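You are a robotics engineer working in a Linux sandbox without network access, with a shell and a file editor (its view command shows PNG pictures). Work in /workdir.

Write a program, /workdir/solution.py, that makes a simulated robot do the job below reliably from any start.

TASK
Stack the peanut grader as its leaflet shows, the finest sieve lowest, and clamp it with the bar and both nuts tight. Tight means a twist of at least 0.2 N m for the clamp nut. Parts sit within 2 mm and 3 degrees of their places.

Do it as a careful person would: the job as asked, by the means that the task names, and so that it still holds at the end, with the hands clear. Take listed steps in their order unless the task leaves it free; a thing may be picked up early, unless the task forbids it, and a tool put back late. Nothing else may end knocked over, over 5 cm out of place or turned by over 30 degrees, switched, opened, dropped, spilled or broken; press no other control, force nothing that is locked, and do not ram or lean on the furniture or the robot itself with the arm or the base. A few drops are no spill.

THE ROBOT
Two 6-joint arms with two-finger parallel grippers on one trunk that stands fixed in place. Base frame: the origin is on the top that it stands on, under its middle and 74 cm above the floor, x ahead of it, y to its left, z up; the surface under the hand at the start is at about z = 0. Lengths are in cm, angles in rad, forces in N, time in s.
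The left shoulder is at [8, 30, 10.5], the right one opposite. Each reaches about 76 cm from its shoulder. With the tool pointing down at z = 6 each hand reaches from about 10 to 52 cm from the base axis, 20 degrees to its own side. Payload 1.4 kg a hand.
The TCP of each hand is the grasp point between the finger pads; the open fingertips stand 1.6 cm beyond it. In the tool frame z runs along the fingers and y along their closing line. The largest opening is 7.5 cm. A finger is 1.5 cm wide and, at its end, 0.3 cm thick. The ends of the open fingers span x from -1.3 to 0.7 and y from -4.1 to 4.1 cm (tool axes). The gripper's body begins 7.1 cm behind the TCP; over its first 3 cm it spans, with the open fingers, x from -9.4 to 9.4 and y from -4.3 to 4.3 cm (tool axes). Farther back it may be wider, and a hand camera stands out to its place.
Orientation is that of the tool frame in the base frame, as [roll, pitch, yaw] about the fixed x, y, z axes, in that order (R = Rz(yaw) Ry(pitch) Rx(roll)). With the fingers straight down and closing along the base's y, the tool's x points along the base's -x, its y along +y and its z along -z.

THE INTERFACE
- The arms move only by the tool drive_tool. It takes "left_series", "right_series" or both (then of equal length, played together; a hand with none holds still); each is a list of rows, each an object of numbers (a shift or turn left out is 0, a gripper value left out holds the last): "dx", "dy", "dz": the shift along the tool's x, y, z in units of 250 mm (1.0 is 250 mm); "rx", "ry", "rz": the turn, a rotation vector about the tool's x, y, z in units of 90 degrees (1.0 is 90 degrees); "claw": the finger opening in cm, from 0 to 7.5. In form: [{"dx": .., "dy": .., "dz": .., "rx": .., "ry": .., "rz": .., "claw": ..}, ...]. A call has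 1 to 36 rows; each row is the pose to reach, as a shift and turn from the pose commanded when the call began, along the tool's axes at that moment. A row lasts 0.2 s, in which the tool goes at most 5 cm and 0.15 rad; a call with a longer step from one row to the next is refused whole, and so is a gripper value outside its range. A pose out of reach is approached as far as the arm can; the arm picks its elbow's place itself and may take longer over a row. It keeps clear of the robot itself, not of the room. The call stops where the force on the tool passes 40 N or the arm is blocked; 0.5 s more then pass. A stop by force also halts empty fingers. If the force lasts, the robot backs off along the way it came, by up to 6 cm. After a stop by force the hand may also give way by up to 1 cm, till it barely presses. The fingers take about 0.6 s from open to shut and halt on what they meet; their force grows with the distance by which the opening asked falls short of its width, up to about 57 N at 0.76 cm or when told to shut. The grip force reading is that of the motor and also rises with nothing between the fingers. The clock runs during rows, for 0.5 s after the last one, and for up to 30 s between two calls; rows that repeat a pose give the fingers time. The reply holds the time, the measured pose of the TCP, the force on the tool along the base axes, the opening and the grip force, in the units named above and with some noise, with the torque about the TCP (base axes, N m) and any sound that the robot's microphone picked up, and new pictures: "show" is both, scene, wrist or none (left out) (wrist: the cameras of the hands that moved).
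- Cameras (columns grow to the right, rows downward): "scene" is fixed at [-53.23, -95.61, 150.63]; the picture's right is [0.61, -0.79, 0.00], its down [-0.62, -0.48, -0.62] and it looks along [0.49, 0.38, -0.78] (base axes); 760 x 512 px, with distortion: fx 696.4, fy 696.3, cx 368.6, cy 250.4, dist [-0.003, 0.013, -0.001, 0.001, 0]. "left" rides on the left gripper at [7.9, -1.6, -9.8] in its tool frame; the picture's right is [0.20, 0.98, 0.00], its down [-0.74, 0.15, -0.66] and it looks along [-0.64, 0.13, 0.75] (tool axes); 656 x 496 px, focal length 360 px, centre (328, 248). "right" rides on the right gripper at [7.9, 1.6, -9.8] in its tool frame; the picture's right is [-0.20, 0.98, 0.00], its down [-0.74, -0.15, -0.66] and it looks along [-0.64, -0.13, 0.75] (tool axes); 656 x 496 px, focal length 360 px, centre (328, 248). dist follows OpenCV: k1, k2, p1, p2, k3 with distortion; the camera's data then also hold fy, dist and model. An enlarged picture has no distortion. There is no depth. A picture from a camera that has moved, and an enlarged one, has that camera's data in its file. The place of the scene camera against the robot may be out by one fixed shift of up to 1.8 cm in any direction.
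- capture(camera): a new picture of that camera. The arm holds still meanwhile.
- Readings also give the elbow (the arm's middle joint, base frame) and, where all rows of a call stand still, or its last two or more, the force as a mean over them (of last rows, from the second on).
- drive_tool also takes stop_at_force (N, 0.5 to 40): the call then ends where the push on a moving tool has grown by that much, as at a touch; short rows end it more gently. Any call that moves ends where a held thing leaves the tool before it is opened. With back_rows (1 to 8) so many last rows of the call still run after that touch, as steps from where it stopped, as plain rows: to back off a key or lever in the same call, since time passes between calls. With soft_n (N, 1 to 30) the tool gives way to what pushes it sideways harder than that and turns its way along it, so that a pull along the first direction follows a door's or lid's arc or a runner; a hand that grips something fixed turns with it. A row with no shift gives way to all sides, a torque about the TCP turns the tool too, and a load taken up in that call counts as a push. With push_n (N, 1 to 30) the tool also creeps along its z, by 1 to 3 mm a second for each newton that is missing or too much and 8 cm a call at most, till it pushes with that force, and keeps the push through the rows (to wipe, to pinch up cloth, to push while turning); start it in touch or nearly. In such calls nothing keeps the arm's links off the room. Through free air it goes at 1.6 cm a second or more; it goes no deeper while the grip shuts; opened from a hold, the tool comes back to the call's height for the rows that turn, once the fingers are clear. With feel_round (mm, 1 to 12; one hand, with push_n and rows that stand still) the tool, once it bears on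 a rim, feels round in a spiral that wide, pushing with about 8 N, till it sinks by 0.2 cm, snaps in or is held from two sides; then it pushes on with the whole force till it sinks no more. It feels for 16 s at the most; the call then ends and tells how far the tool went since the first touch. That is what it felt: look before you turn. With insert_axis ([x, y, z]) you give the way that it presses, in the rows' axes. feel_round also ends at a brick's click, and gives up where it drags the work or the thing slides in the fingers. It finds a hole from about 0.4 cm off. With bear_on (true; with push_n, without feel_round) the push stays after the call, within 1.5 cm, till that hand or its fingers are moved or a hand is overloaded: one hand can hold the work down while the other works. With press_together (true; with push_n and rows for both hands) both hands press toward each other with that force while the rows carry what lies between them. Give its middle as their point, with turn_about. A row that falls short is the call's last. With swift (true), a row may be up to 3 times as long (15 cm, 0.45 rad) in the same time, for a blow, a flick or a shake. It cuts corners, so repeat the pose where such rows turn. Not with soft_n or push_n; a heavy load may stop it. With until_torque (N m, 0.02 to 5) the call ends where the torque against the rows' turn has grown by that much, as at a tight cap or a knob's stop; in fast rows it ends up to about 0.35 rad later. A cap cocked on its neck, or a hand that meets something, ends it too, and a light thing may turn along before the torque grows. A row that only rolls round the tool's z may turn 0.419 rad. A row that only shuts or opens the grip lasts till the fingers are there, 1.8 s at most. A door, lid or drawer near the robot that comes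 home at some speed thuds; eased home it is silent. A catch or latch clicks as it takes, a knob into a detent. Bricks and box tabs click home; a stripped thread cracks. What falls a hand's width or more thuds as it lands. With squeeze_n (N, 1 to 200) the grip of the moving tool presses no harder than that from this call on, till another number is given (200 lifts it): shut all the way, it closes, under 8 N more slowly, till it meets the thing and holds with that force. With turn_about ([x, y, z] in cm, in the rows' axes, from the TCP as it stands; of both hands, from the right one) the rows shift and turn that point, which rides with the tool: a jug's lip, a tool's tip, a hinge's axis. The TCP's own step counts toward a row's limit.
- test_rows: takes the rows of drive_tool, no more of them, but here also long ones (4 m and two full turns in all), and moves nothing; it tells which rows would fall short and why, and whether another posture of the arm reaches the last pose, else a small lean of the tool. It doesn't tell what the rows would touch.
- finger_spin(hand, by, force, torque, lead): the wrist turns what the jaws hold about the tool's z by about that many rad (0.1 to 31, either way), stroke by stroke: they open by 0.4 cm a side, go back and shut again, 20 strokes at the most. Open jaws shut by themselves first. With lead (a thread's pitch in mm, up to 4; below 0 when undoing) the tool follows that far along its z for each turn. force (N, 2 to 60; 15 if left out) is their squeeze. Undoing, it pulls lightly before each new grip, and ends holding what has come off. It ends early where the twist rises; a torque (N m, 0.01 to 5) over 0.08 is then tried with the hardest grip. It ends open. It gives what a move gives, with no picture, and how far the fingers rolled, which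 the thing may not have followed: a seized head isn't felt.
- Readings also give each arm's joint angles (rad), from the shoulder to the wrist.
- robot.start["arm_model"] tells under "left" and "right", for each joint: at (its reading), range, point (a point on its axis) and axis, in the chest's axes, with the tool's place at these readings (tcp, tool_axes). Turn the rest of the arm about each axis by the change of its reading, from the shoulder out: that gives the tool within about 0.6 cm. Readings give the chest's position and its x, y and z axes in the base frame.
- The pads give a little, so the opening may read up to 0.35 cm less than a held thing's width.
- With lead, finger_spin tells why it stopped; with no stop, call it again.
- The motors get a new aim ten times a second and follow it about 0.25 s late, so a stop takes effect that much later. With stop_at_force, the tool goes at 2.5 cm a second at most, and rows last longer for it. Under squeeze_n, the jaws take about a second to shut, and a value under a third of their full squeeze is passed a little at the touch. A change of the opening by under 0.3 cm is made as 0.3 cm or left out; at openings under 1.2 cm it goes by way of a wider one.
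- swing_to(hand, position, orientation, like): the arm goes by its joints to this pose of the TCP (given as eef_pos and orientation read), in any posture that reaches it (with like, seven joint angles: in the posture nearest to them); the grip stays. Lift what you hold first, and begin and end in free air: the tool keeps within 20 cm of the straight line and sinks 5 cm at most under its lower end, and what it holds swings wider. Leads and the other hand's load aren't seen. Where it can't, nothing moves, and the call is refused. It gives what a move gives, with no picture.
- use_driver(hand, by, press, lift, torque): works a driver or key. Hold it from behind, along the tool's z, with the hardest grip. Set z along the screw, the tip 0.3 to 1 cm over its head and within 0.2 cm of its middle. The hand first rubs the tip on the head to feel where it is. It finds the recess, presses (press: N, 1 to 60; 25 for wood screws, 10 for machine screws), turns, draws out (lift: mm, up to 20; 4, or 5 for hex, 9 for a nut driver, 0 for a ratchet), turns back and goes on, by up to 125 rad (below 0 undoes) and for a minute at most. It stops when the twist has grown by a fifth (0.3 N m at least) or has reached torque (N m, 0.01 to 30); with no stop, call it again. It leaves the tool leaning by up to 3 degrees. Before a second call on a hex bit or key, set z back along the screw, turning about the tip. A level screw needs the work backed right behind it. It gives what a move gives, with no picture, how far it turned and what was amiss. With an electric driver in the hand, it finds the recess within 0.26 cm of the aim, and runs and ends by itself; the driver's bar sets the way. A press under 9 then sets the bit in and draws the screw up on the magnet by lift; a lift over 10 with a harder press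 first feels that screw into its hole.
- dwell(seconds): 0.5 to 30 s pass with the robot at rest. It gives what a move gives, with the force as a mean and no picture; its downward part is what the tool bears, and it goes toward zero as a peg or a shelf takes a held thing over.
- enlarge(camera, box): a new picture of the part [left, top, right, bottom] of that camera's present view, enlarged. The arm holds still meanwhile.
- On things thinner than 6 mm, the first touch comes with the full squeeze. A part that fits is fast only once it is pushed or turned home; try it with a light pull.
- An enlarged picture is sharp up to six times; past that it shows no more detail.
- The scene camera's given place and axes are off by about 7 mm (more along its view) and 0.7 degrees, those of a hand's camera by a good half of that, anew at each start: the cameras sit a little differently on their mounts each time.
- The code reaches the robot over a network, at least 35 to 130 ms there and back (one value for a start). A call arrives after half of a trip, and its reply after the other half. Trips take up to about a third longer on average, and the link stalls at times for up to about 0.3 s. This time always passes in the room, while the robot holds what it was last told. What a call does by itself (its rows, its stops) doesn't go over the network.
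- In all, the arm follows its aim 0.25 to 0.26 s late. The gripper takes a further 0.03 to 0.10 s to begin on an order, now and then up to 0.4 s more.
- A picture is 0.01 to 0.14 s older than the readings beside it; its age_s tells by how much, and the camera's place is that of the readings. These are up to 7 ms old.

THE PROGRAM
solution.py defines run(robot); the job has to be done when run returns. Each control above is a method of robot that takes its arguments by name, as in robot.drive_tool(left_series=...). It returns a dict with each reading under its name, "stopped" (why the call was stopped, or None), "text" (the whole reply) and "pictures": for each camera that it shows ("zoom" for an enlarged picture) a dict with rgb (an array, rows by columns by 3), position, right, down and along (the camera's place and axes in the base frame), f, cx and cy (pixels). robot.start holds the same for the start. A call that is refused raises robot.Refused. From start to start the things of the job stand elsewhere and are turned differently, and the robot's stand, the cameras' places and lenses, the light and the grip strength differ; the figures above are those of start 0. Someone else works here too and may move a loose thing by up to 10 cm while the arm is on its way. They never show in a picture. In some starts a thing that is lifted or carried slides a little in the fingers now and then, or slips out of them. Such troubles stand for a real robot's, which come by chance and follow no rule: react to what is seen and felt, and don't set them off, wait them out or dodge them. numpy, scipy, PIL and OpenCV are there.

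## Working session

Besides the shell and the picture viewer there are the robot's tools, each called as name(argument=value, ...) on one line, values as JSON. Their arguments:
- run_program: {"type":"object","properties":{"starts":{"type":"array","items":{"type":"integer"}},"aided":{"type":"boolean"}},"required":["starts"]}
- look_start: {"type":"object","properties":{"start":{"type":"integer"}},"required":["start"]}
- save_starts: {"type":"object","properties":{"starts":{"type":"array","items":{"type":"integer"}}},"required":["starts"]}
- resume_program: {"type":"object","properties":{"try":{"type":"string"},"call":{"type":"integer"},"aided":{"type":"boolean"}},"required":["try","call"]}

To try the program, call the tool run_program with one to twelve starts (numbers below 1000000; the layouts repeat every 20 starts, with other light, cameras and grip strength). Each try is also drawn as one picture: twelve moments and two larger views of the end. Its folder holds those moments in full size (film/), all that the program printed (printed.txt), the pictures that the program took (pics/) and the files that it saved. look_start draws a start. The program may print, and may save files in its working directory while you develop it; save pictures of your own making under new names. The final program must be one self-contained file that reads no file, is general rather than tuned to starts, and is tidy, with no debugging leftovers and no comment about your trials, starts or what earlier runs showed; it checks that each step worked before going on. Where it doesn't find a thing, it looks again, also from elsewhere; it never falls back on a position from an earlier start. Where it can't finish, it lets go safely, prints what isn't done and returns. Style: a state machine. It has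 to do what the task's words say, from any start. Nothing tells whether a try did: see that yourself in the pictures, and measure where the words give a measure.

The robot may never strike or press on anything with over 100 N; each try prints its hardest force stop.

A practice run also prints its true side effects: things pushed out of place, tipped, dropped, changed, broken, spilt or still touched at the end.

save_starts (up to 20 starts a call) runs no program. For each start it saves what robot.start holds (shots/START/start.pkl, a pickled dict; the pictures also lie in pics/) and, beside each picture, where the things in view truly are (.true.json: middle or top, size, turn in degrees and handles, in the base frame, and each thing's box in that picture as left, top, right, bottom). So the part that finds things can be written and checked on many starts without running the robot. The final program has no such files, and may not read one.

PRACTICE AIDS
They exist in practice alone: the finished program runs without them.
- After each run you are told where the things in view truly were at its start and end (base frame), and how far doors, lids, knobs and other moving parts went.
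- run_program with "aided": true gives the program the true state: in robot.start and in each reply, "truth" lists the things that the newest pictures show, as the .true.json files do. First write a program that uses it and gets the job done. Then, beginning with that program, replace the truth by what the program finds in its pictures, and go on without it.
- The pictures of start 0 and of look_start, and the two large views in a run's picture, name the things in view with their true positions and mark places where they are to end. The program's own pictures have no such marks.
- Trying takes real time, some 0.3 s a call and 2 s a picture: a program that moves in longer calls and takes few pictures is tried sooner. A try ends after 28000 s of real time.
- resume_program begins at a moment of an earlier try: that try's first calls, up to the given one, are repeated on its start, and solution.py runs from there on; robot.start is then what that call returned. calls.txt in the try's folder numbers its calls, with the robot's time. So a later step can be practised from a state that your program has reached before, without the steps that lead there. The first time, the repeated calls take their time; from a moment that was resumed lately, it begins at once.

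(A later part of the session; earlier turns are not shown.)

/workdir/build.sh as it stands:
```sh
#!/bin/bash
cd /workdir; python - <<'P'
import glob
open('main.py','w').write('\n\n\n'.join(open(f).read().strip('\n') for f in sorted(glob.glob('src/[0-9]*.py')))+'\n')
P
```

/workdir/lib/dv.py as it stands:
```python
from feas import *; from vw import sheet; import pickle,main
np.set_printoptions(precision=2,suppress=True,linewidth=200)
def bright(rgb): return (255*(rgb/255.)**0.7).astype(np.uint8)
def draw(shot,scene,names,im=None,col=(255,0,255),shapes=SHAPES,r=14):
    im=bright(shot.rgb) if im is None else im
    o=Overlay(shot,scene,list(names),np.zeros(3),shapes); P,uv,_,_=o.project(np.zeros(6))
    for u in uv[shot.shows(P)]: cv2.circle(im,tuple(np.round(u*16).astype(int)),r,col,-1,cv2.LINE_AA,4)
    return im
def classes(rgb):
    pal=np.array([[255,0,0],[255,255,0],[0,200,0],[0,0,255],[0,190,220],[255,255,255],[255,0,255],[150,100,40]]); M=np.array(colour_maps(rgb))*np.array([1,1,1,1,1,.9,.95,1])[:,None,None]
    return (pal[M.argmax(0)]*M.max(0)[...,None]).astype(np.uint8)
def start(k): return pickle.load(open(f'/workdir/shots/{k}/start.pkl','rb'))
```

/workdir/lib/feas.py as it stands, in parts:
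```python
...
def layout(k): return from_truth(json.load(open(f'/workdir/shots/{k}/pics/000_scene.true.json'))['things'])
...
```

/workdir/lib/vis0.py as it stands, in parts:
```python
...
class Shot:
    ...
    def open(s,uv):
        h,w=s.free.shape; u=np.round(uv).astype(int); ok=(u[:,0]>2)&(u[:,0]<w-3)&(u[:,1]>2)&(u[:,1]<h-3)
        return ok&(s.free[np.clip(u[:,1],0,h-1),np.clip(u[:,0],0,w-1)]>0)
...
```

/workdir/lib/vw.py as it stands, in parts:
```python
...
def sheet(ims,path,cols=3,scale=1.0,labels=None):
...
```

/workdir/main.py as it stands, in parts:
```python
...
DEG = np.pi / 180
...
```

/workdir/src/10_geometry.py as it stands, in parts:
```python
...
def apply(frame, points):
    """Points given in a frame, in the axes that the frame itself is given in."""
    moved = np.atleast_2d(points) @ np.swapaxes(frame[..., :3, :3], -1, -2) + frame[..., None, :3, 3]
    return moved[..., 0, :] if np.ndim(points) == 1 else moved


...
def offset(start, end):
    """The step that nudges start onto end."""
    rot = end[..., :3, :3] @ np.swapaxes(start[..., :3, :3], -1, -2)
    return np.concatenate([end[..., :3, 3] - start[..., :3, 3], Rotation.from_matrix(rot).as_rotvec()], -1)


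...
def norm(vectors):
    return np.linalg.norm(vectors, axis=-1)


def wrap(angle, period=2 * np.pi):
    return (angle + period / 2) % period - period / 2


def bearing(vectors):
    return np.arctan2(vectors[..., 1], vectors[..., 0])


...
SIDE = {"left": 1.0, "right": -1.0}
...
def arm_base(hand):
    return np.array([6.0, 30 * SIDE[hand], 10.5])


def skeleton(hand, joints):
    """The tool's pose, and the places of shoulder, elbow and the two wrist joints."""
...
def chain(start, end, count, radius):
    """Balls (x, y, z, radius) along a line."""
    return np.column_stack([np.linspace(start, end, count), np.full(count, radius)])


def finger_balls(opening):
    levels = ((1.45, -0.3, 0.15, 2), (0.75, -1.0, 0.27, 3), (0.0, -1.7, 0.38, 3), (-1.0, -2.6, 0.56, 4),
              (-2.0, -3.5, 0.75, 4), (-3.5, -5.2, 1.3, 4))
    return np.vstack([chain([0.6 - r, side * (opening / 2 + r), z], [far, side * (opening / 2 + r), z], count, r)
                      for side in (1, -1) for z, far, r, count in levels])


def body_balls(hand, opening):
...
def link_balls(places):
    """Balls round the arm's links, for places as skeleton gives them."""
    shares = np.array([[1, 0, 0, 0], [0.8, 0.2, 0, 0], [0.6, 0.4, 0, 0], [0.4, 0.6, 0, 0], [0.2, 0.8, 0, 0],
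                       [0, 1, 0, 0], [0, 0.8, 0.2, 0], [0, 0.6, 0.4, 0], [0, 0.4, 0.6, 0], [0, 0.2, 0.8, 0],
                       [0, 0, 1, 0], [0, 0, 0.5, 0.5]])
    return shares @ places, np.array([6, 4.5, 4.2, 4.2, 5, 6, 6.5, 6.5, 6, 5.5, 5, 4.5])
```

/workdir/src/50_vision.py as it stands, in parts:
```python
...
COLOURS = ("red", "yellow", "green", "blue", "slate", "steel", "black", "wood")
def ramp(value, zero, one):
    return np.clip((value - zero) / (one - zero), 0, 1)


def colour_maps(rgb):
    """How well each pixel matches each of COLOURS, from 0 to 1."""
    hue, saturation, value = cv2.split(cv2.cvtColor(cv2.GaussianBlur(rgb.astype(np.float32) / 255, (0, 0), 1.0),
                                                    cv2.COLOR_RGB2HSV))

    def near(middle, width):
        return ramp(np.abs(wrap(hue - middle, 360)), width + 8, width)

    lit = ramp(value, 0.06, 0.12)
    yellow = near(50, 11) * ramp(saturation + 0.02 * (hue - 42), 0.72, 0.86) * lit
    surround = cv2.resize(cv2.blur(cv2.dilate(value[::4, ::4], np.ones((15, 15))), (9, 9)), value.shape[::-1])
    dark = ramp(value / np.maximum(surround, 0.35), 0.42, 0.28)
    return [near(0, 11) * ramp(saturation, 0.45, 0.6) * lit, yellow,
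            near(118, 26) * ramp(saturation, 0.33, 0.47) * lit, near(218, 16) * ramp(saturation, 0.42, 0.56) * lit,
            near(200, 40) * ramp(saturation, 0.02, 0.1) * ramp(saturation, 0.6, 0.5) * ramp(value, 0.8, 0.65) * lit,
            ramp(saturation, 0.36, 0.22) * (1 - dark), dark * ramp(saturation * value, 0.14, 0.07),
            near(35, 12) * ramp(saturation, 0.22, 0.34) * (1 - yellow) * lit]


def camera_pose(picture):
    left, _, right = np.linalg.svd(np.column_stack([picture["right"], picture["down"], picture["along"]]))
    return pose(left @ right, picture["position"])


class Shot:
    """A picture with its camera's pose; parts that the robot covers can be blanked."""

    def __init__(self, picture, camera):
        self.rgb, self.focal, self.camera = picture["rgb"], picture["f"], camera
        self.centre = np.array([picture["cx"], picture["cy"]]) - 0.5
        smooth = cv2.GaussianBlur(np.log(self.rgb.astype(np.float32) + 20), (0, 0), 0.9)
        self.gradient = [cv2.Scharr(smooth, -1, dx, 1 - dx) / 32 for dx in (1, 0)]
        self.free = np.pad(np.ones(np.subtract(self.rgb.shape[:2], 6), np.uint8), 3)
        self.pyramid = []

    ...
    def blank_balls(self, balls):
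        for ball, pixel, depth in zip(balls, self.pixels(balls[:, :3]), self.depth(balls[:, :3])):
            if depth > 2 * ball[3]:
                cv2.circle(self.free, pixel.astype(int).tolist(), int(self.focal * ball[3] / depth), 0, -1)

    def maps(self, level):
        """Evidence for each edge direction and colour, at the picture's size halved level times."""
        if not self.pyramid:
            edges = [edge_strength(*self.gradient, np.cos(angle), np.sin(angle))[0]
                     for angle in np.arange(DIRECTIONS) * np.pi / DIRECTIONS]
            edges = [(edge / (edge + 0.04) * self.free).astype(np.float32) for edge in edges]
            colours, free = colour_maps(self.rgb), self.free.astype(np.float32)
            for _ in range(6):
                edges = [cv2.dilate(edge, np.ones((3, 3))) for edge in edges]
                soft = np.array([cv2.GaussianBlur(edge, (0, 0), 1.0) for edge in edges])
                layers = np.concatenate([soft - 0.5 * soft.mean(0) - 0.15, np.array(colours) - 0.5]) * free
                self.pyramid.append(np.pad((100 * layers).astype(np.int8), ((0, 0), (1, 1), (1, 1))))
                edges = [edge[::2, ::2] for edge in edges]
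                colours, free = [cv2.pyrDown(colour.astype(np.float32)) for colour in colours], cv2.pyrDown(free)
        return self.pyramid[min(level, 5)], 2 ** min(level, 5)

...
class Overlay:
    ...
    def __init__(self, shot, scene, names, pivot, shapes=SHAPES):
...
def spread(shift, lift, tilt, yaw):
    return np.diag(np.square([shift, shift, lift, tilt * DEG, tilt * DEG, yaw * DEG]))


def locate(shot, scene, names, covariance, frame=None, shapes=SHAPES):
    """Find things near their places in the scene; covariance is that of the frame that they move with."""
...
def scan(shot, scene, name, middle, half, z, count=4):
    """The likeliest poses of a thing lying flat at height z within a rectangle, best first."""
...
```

View /workdir/view/a.png

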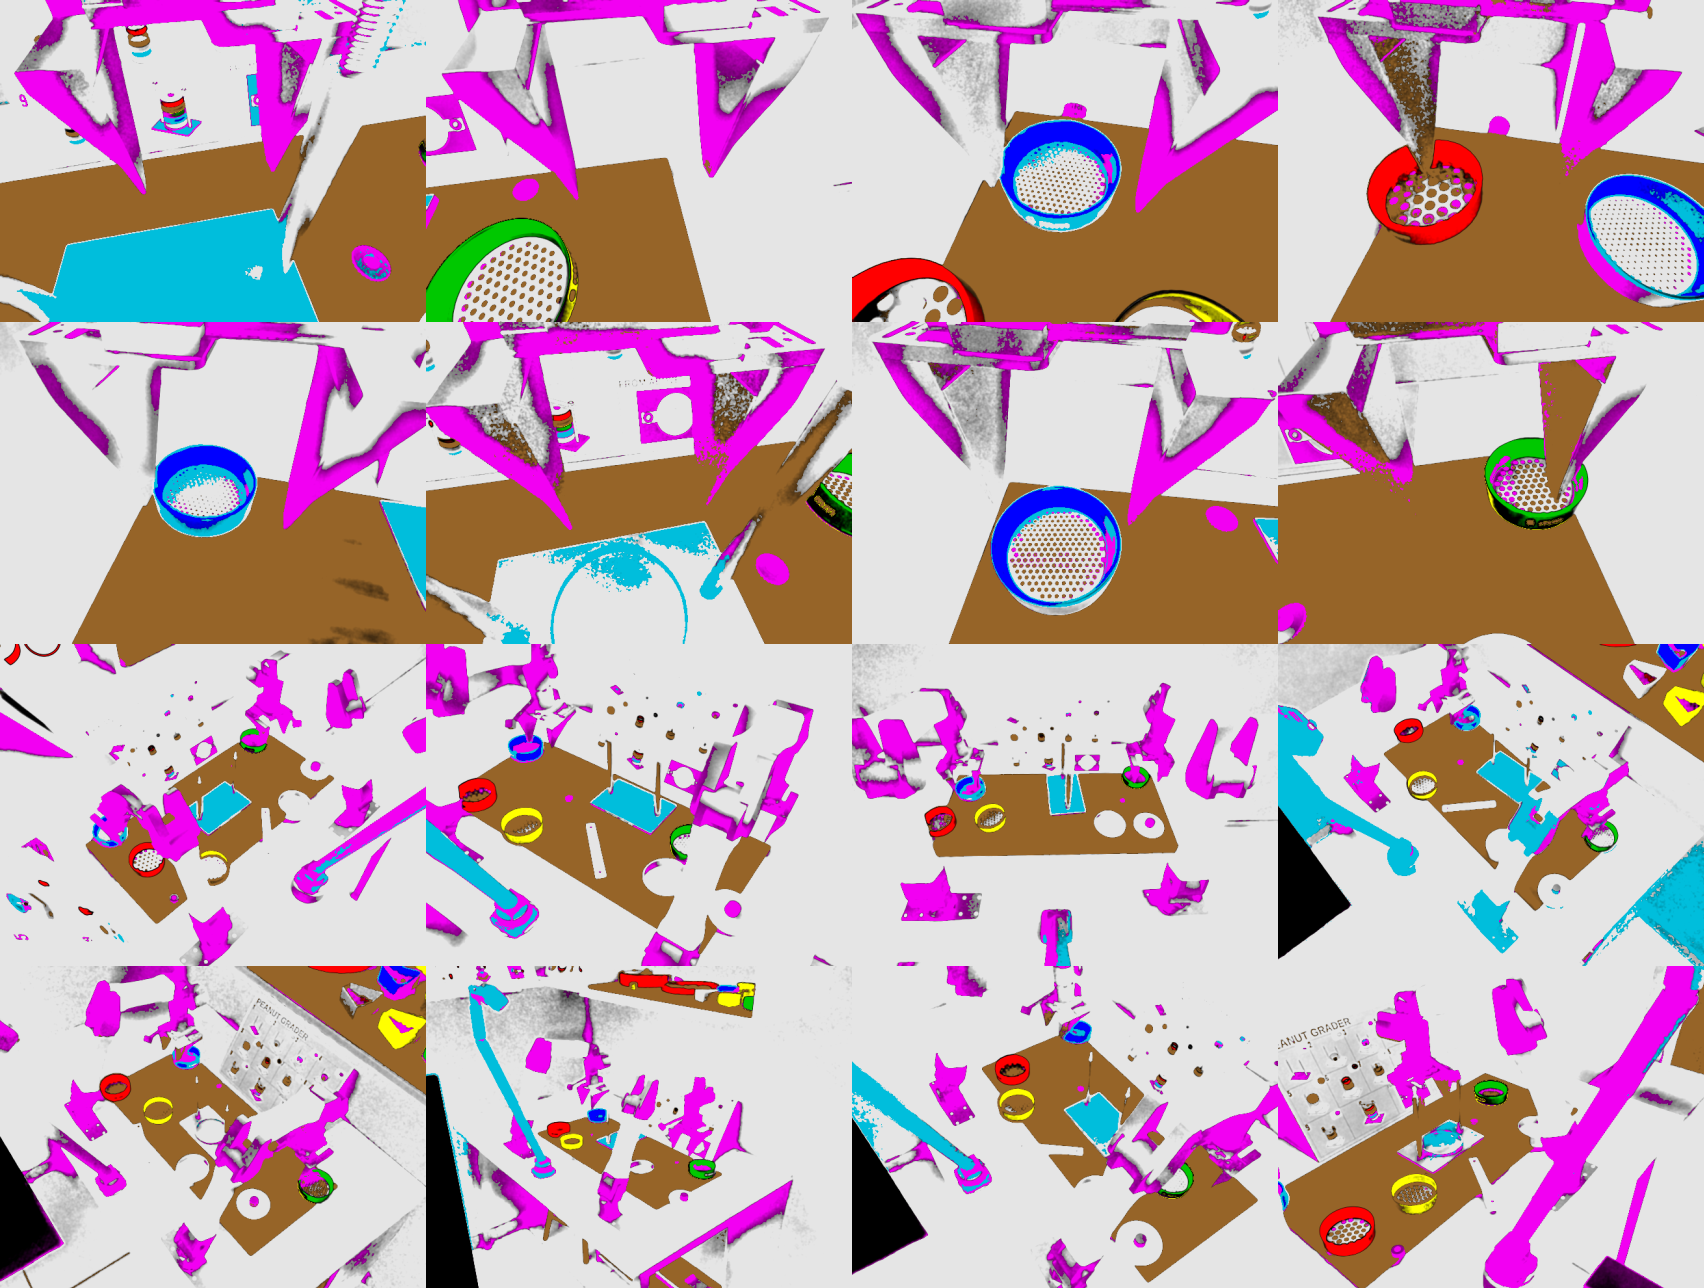

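```bash
cd /workdir/src; python - <<'E'
s=open('50_vision.py').read()
s=s.replace('''def colour_maps(rgb):
    """How well each pixel matches each of COLOURS, from 0 to 1."""
    hue, saturation, value = cv2.split(cv2.cvtColor(cv2.GaussianBlur(rgb.astype(np.float32) / 255, (0, 0), 1.0),
                                                    cv2.COLOR_RGB2HSV))
''','''def white_balance(rgb):
    """Gains that make the pale parts of a picture grey."""
    pixels = rgb.reshape(-1, 3).astype(np.float32) + 1
    pale = pixels[(pixels.min(1) > 0.76 * pixels.max(1)) & (pixels.max(1) > 90) & (pixels.max(1) < 250)]
    if len(pale) < 2000:
        return np.ones(3, np.float32)
    return np.median(pale.mean(1, keepdims=True) / pale, axis=0)


def colour_maps(rgb):
    """How well each pixel matches each of COLOURS, from 0 to 1."""
    hue, saturation, value = cv2.split(cv2.cvtColor(cv2.GaussianBlur(rgb.astype(np.float32) / 255, (0, 0), 1.0),
                                                    cv2.COLOR_RGB2HSV))
''')
s=s.replace("near(218, 16) * ramp(saturation, 0.42, 0.56) * lit","near(222, 18) * ramp(saturation, 0.25, 0.55) * lit")
s=s.replace("near(200, 40) * ramp(saturation, 0.02, 0.1) * ramp(saturation, 0.6, 0.5) * ramp(value, 0.8, 0.65) * lit","near(205, 40) * ramp(saturation, 0.03, 0.12) * ramp(saturation, 0.62, 0.5) * ramp(value, 0.8, 0.65) * lit")
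s=s.replace("near(118, 26) * ramp","near(112, 32) * ramp")
s=s.replace('''    def __init__(self, picture, camera):
        self.rgb, self.focal, self.camera = picture["rgb"], picture["f"], camera''','''    def __init__(self, picture, camera, gains):
        self.rgb, self.focal, self.camera, self.gains = picture["rgb"], picture["f"], camera, gains''')
s=s.replace("colour_maps(self.rgb), self","colour_maps(self.rgb * self.gains), self")
open('50_vision.py','w').write(s)
s=open('10_geometry.py').read()
s+='''

def arm_balls(hand, joints, opening):
    """Balls that cover a whole arm, in the base frame."""
    tool, places = skeleton(hand, joints)
    links, sizes = link_balls(places)
    gripper = np.vstack([finger_balls(opening), body_balls(hand, opening)])
    return np.vstack([np.column_stack([links, 0.8 * sizes]), chain(arm_base(hand) * [1, 1, 0.3], arm_base(hand), 3, 4.5),
                      np.column_stack([apply(tool, gripper[:, :3]), gripper[:, 3] + 0.8])])
'''
open('10_geometry.py','w').write(s)
E
cd ..; ./build.sh; cd lib; cat > t_scene.py <<'E'
from dv import *
ims=[]
for k in eval(sys.argv[1]):
    st=start(k); p=st['pictures']['scene']; L=layout(k); t0=time.time()
    s=Shot(p,camera_pose(p),white_balance(p['rgb']))
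    for h in SIDE: s.blank_balls(arm_balls(h,np.delete(st[h+'_joint angles'],2),7.5))
    sc={}; out=[]
    for n,mid,half,z in (('board',(35,0),(10,35),0),('stand',None,(12,20),1.2)):
        F=[locate(s,sc|{n:f},[n],spread(1.2,.01,.3,4)) for f in scan(s,sc,n,mid or sc['board'][:2,3],half,z,3)]
        F.sort(key=lambda f:-f.evidence); f=F[0]; sc[n]=f.frame; e=offset(L[n],f.frame)
        far=[g.evidence for g in F if norm(offset(g.frame,f.frame)[:2])>2]
        out.append(f'{n} ev {f.evidence:.2f} ({max(far,default=0):.2f}) m {f.matched:.2f} seen {f.seen:.2f} err {e[:2].round(1)} {wrap(bearing(f.frame[:3,0])-bearing(L[n][:3,0]),np.pi)/DEG:.0f}')
    print(k,' | '.join(out),f'{time.time()-t0:.0f}s',s.gains)
    im=draw(s,sc,['board','stand']); im[s.free==0]//=2; ims.append(im)
sheet(ims[:12],'../view/a.png',4,0.6)
E
python t_scene.py "range(20)"
```

```text
0 board ev 1.35 (0.00) m 0.62 seen 0.85 err [-1.8 -2.1] -0 | stand ev 1.15 (0.00) m 0.49 seen 0.78 err [-1.8 -2.6] 0 1s [1.   0.97 1.02]
1 board ev 1.03 (0.82) m 0.47 seen 0.88 err [-2.5 -2.1] 2 | stand ev 0.63 (0.41) m 0.59 seen 0.47 err [-3.3 -3.8] 3 1s [1.01 0.96 1.03]
2 board ev 0.81 (0.00) m 0.51 seen 0.75 err [-1.2 -0.7] 1 | stand ev 1.35 (0.00) m 0.58 seen 0.74 err [-1.4 -1.7] 0 1s [0.99 0.98 1.04]
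3 board ev 1.19 (0.00) m 0.65 seen 0.86 err [2.  0.9] -1 | stand ev 0.37 (0.00) m 0.57 seen 0.28 err [2.  0.5] -3 1s [1.02 0.98 1.  ]
4 board ev 1.04 (0.00) m 0.49 seen 0.85 err [-2.6 -1.5] -0 | stand ev 1.54 (0.00) m 0.72 seen 1.00 err [-2.5 -1.7] -1 1s [0.97 0.99 1.05]
5 board ev 1.05 (0.59) m 0.63 seen 0.81 err [-0.6  0.4] 0 | stand ev 0.98 (0.52) m 0.59 seen 0.83 err [-0.6  0.4] 1 1s [0.99 0.97 1.05]
6 board ev 1.16 (0.00) m 0.75 seen 0.84 err [ 0.2 -3.4] -0 | stand ev 1.26 (0.00) m 0.64 seen 0.89 err [ 0.3 -3.1] 1 1s [0.95 0.98 1.07]
7 board ev 0.96 (0.00) m 0.61 seen 0.78 err [0.4 1.9] 0 | stand ev 1.81 (0.00) m 0.79 seen 1.00 err [0.4 1.7] 0 1s [0.98 0.97 1.05]
8 board ev 0.88 (0.00) m 0.58 seen 0.80 err [-0.3 -2.4] -1 | stand ev 0.83 (0.40) m 0.57 seen 0.70 err [-0.6 -2.3] -1 1s [0.97 0.97 1.07]
9 board ev 1.30 (1.07) m 0.58 seen 0.90 err [-1.1  1.7] 1 | stand ev 1.58 (0.00) m 0.69 seen 1.00 err [-1.4  0.9] 0 1s [0.98 0.96 1.07]
10 board ev 0.96 (0.00) m 0.65 seen 0.84 err [-0.2 -0.4] -0 | stand ev 1.63 (0.00) m 0.69 seen 1.00 err [-0.2 -0. ] -0 1s [1.03 0.98 1.  ]
11 board ev 1.11 (0.00) m 0.68 seen 0.82 err [1.4 1.7] 0 | stand ev 1.33 (0.00) m 0.69 seen 0.90 err [1.5 1.8] 0 1s [0.93 0.98 1.12]
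12 board ev 0.93 (0.76) m 0.51 seen 0.87 err [-1.6 -1. ] 1 | stand ev 0.36 (0.14) m 0.60 seen 0.51 err [-1.2 -0.7] -0 1s [1.09 0.89 1.05]
13 board ev 1.00 (0.74) m 0.52 seen 0.84 err [-2.  -0.8] 1 | stand ev 1.67 (0.00) m 0.59 seen 1.00 err [-2.2 -0.1] 3 1s [0.97 0.97 1.08]
14 board ev 1.20 (0.84) m 0.52 seen 0.84 err [-2.3 -0.7] 0 | stand ev 1.18 (0.52) m 0.60 seen 0.86 err [-2.5 -1.3] -0 1s [0.95 0.98 1.08]
15 board ev 1.24 (0.00) m 0.76 seen 0.84 err [0.3 1.1] 1 | stand ev 0.31 (0.22) m 0.26 seen 0.73 err [-4.1  2. ] -89 1s [0.98 0.99 1.03]
16 board ev 1.01 (0.00) m 0.61 seen 0.82 err [-0.3 -0.3] -1 | stand ev 1.33 (0.00) m 0.67 seen 0.89 err [-0.  -0.2] -1 1s [0.97 0.98 1.06]
17 board ev 1.05 (0.76) m 0.52 seen 0.82 err [ 1.  -0.3] 0 | stand ev 1.66 (0.00) m 0.64 seen 0.99 err [ 1.2 -0.8] 0 1s [0.97 0.98 1.07]
18 board ev 1.17 (0.77) m 0.61 seen 0.80 err [-1.1  0.8] -0 | stand ev 1.59 (0.00) m 0.67 seen 0.80 err [-1.1  0.8] 1 1s [0.93 0.99 1.1 ]
19 board ev 0.99 (0.75) m 0.48 seen 0.84 err [-2.7  1. ] 0 | stand ev 1.75 (0.00) m 0.66 seen 1.00 err [-2.4  0.9] 0 1s [0.95 0.98 1.08]
```

```bash
cd /workdir/lib; python - <<'E'
from dv import *
D=pickle.load(open('../runs/012_start5/steps.pkl','rb'))
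q=np.array([d[3] for d in D]); k=np.array([d[4] for d in D])
print('diff mean',(q-k).mean(0)*1000,'std',(q-k).std(0)*1000)
for nm,a in (('q',q),('ik',k)):
  for j in range(6):
    P=np.arange(0.0011,0.004,0.000005); r=[abs(np.exp(2j*np.pi*a[:,j]/p).mean()) for p in P]; print(nm,j,round(P[np.argmax(r)]*1000,3),round(max(r),2),end=' | ')
  print()
for s in (4,5,26):
  D=pickle.load(open(f'../runs/012_start{s}/steps.pkl','rb')); c=np.array([d[1] for d in D]); m=np.array([d[2] for d in D]); B=np.array([0.007,0.02,0.023,0.028,0.018,0.017])
  out=[]
  for j in range(6):
    for sg in(1,-1):
      w=(c[:,j]*sg>1.25*B[j]); out.append(f'{np.median((c-m)[w,j])*1000:5.1f}±{np.std((c-m)[w,j])*1000:.1f}')
  print(s,' '.join(out))
E
```

```text
diff mean [-0.28 -0.55  0.49  0.07 -0.07 -0.17] std [0.74 0.93 1.15 1.11 1.02 0.87]
q 0 2.315 0.62 | q 1 2.34 0.56 | q 2 2.34 0.56 | q 3 1.75 0.5 | q 4 2.35 0.53 | q 5 2.34 0.57 | 
ik 0 3.335 0.21 | ik 1 2.595 0.23 | ik 2 2.855 0.17 | ik 3 1.96 0.2 | ik 4 1.255 0.19 | ik 5 2.56 0.19 | 
4   7.2±2.3  -5.7±2.2  15.1±5.2 -22.8±4.2  13.9±6.7 -24.8±5.1  29.7±4.7 -30.1±4.5  18.5±2.4 -18.5±2.8  17.3±2.2 -16.8±4.2
5   5.6±2.4  -6.3±2.1  24.9±3.5 -24.6±3.5  15.0±7.3 -23.9±4.8  25.1±5.0 -26.5±4.4  18.6±1.8 -19.6±2.7  15.1±2.6 -15.8±2.3
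26   4.5±2.3  -7.0±2.2  20.2±3.6 -24.6±2.3  14.7±4.3 -24.5±4.9  26.3±4.2 -22.8±4.3  20.6±2.5 -20.4±2.2  15.1±2.8 -18.4±3.4
```

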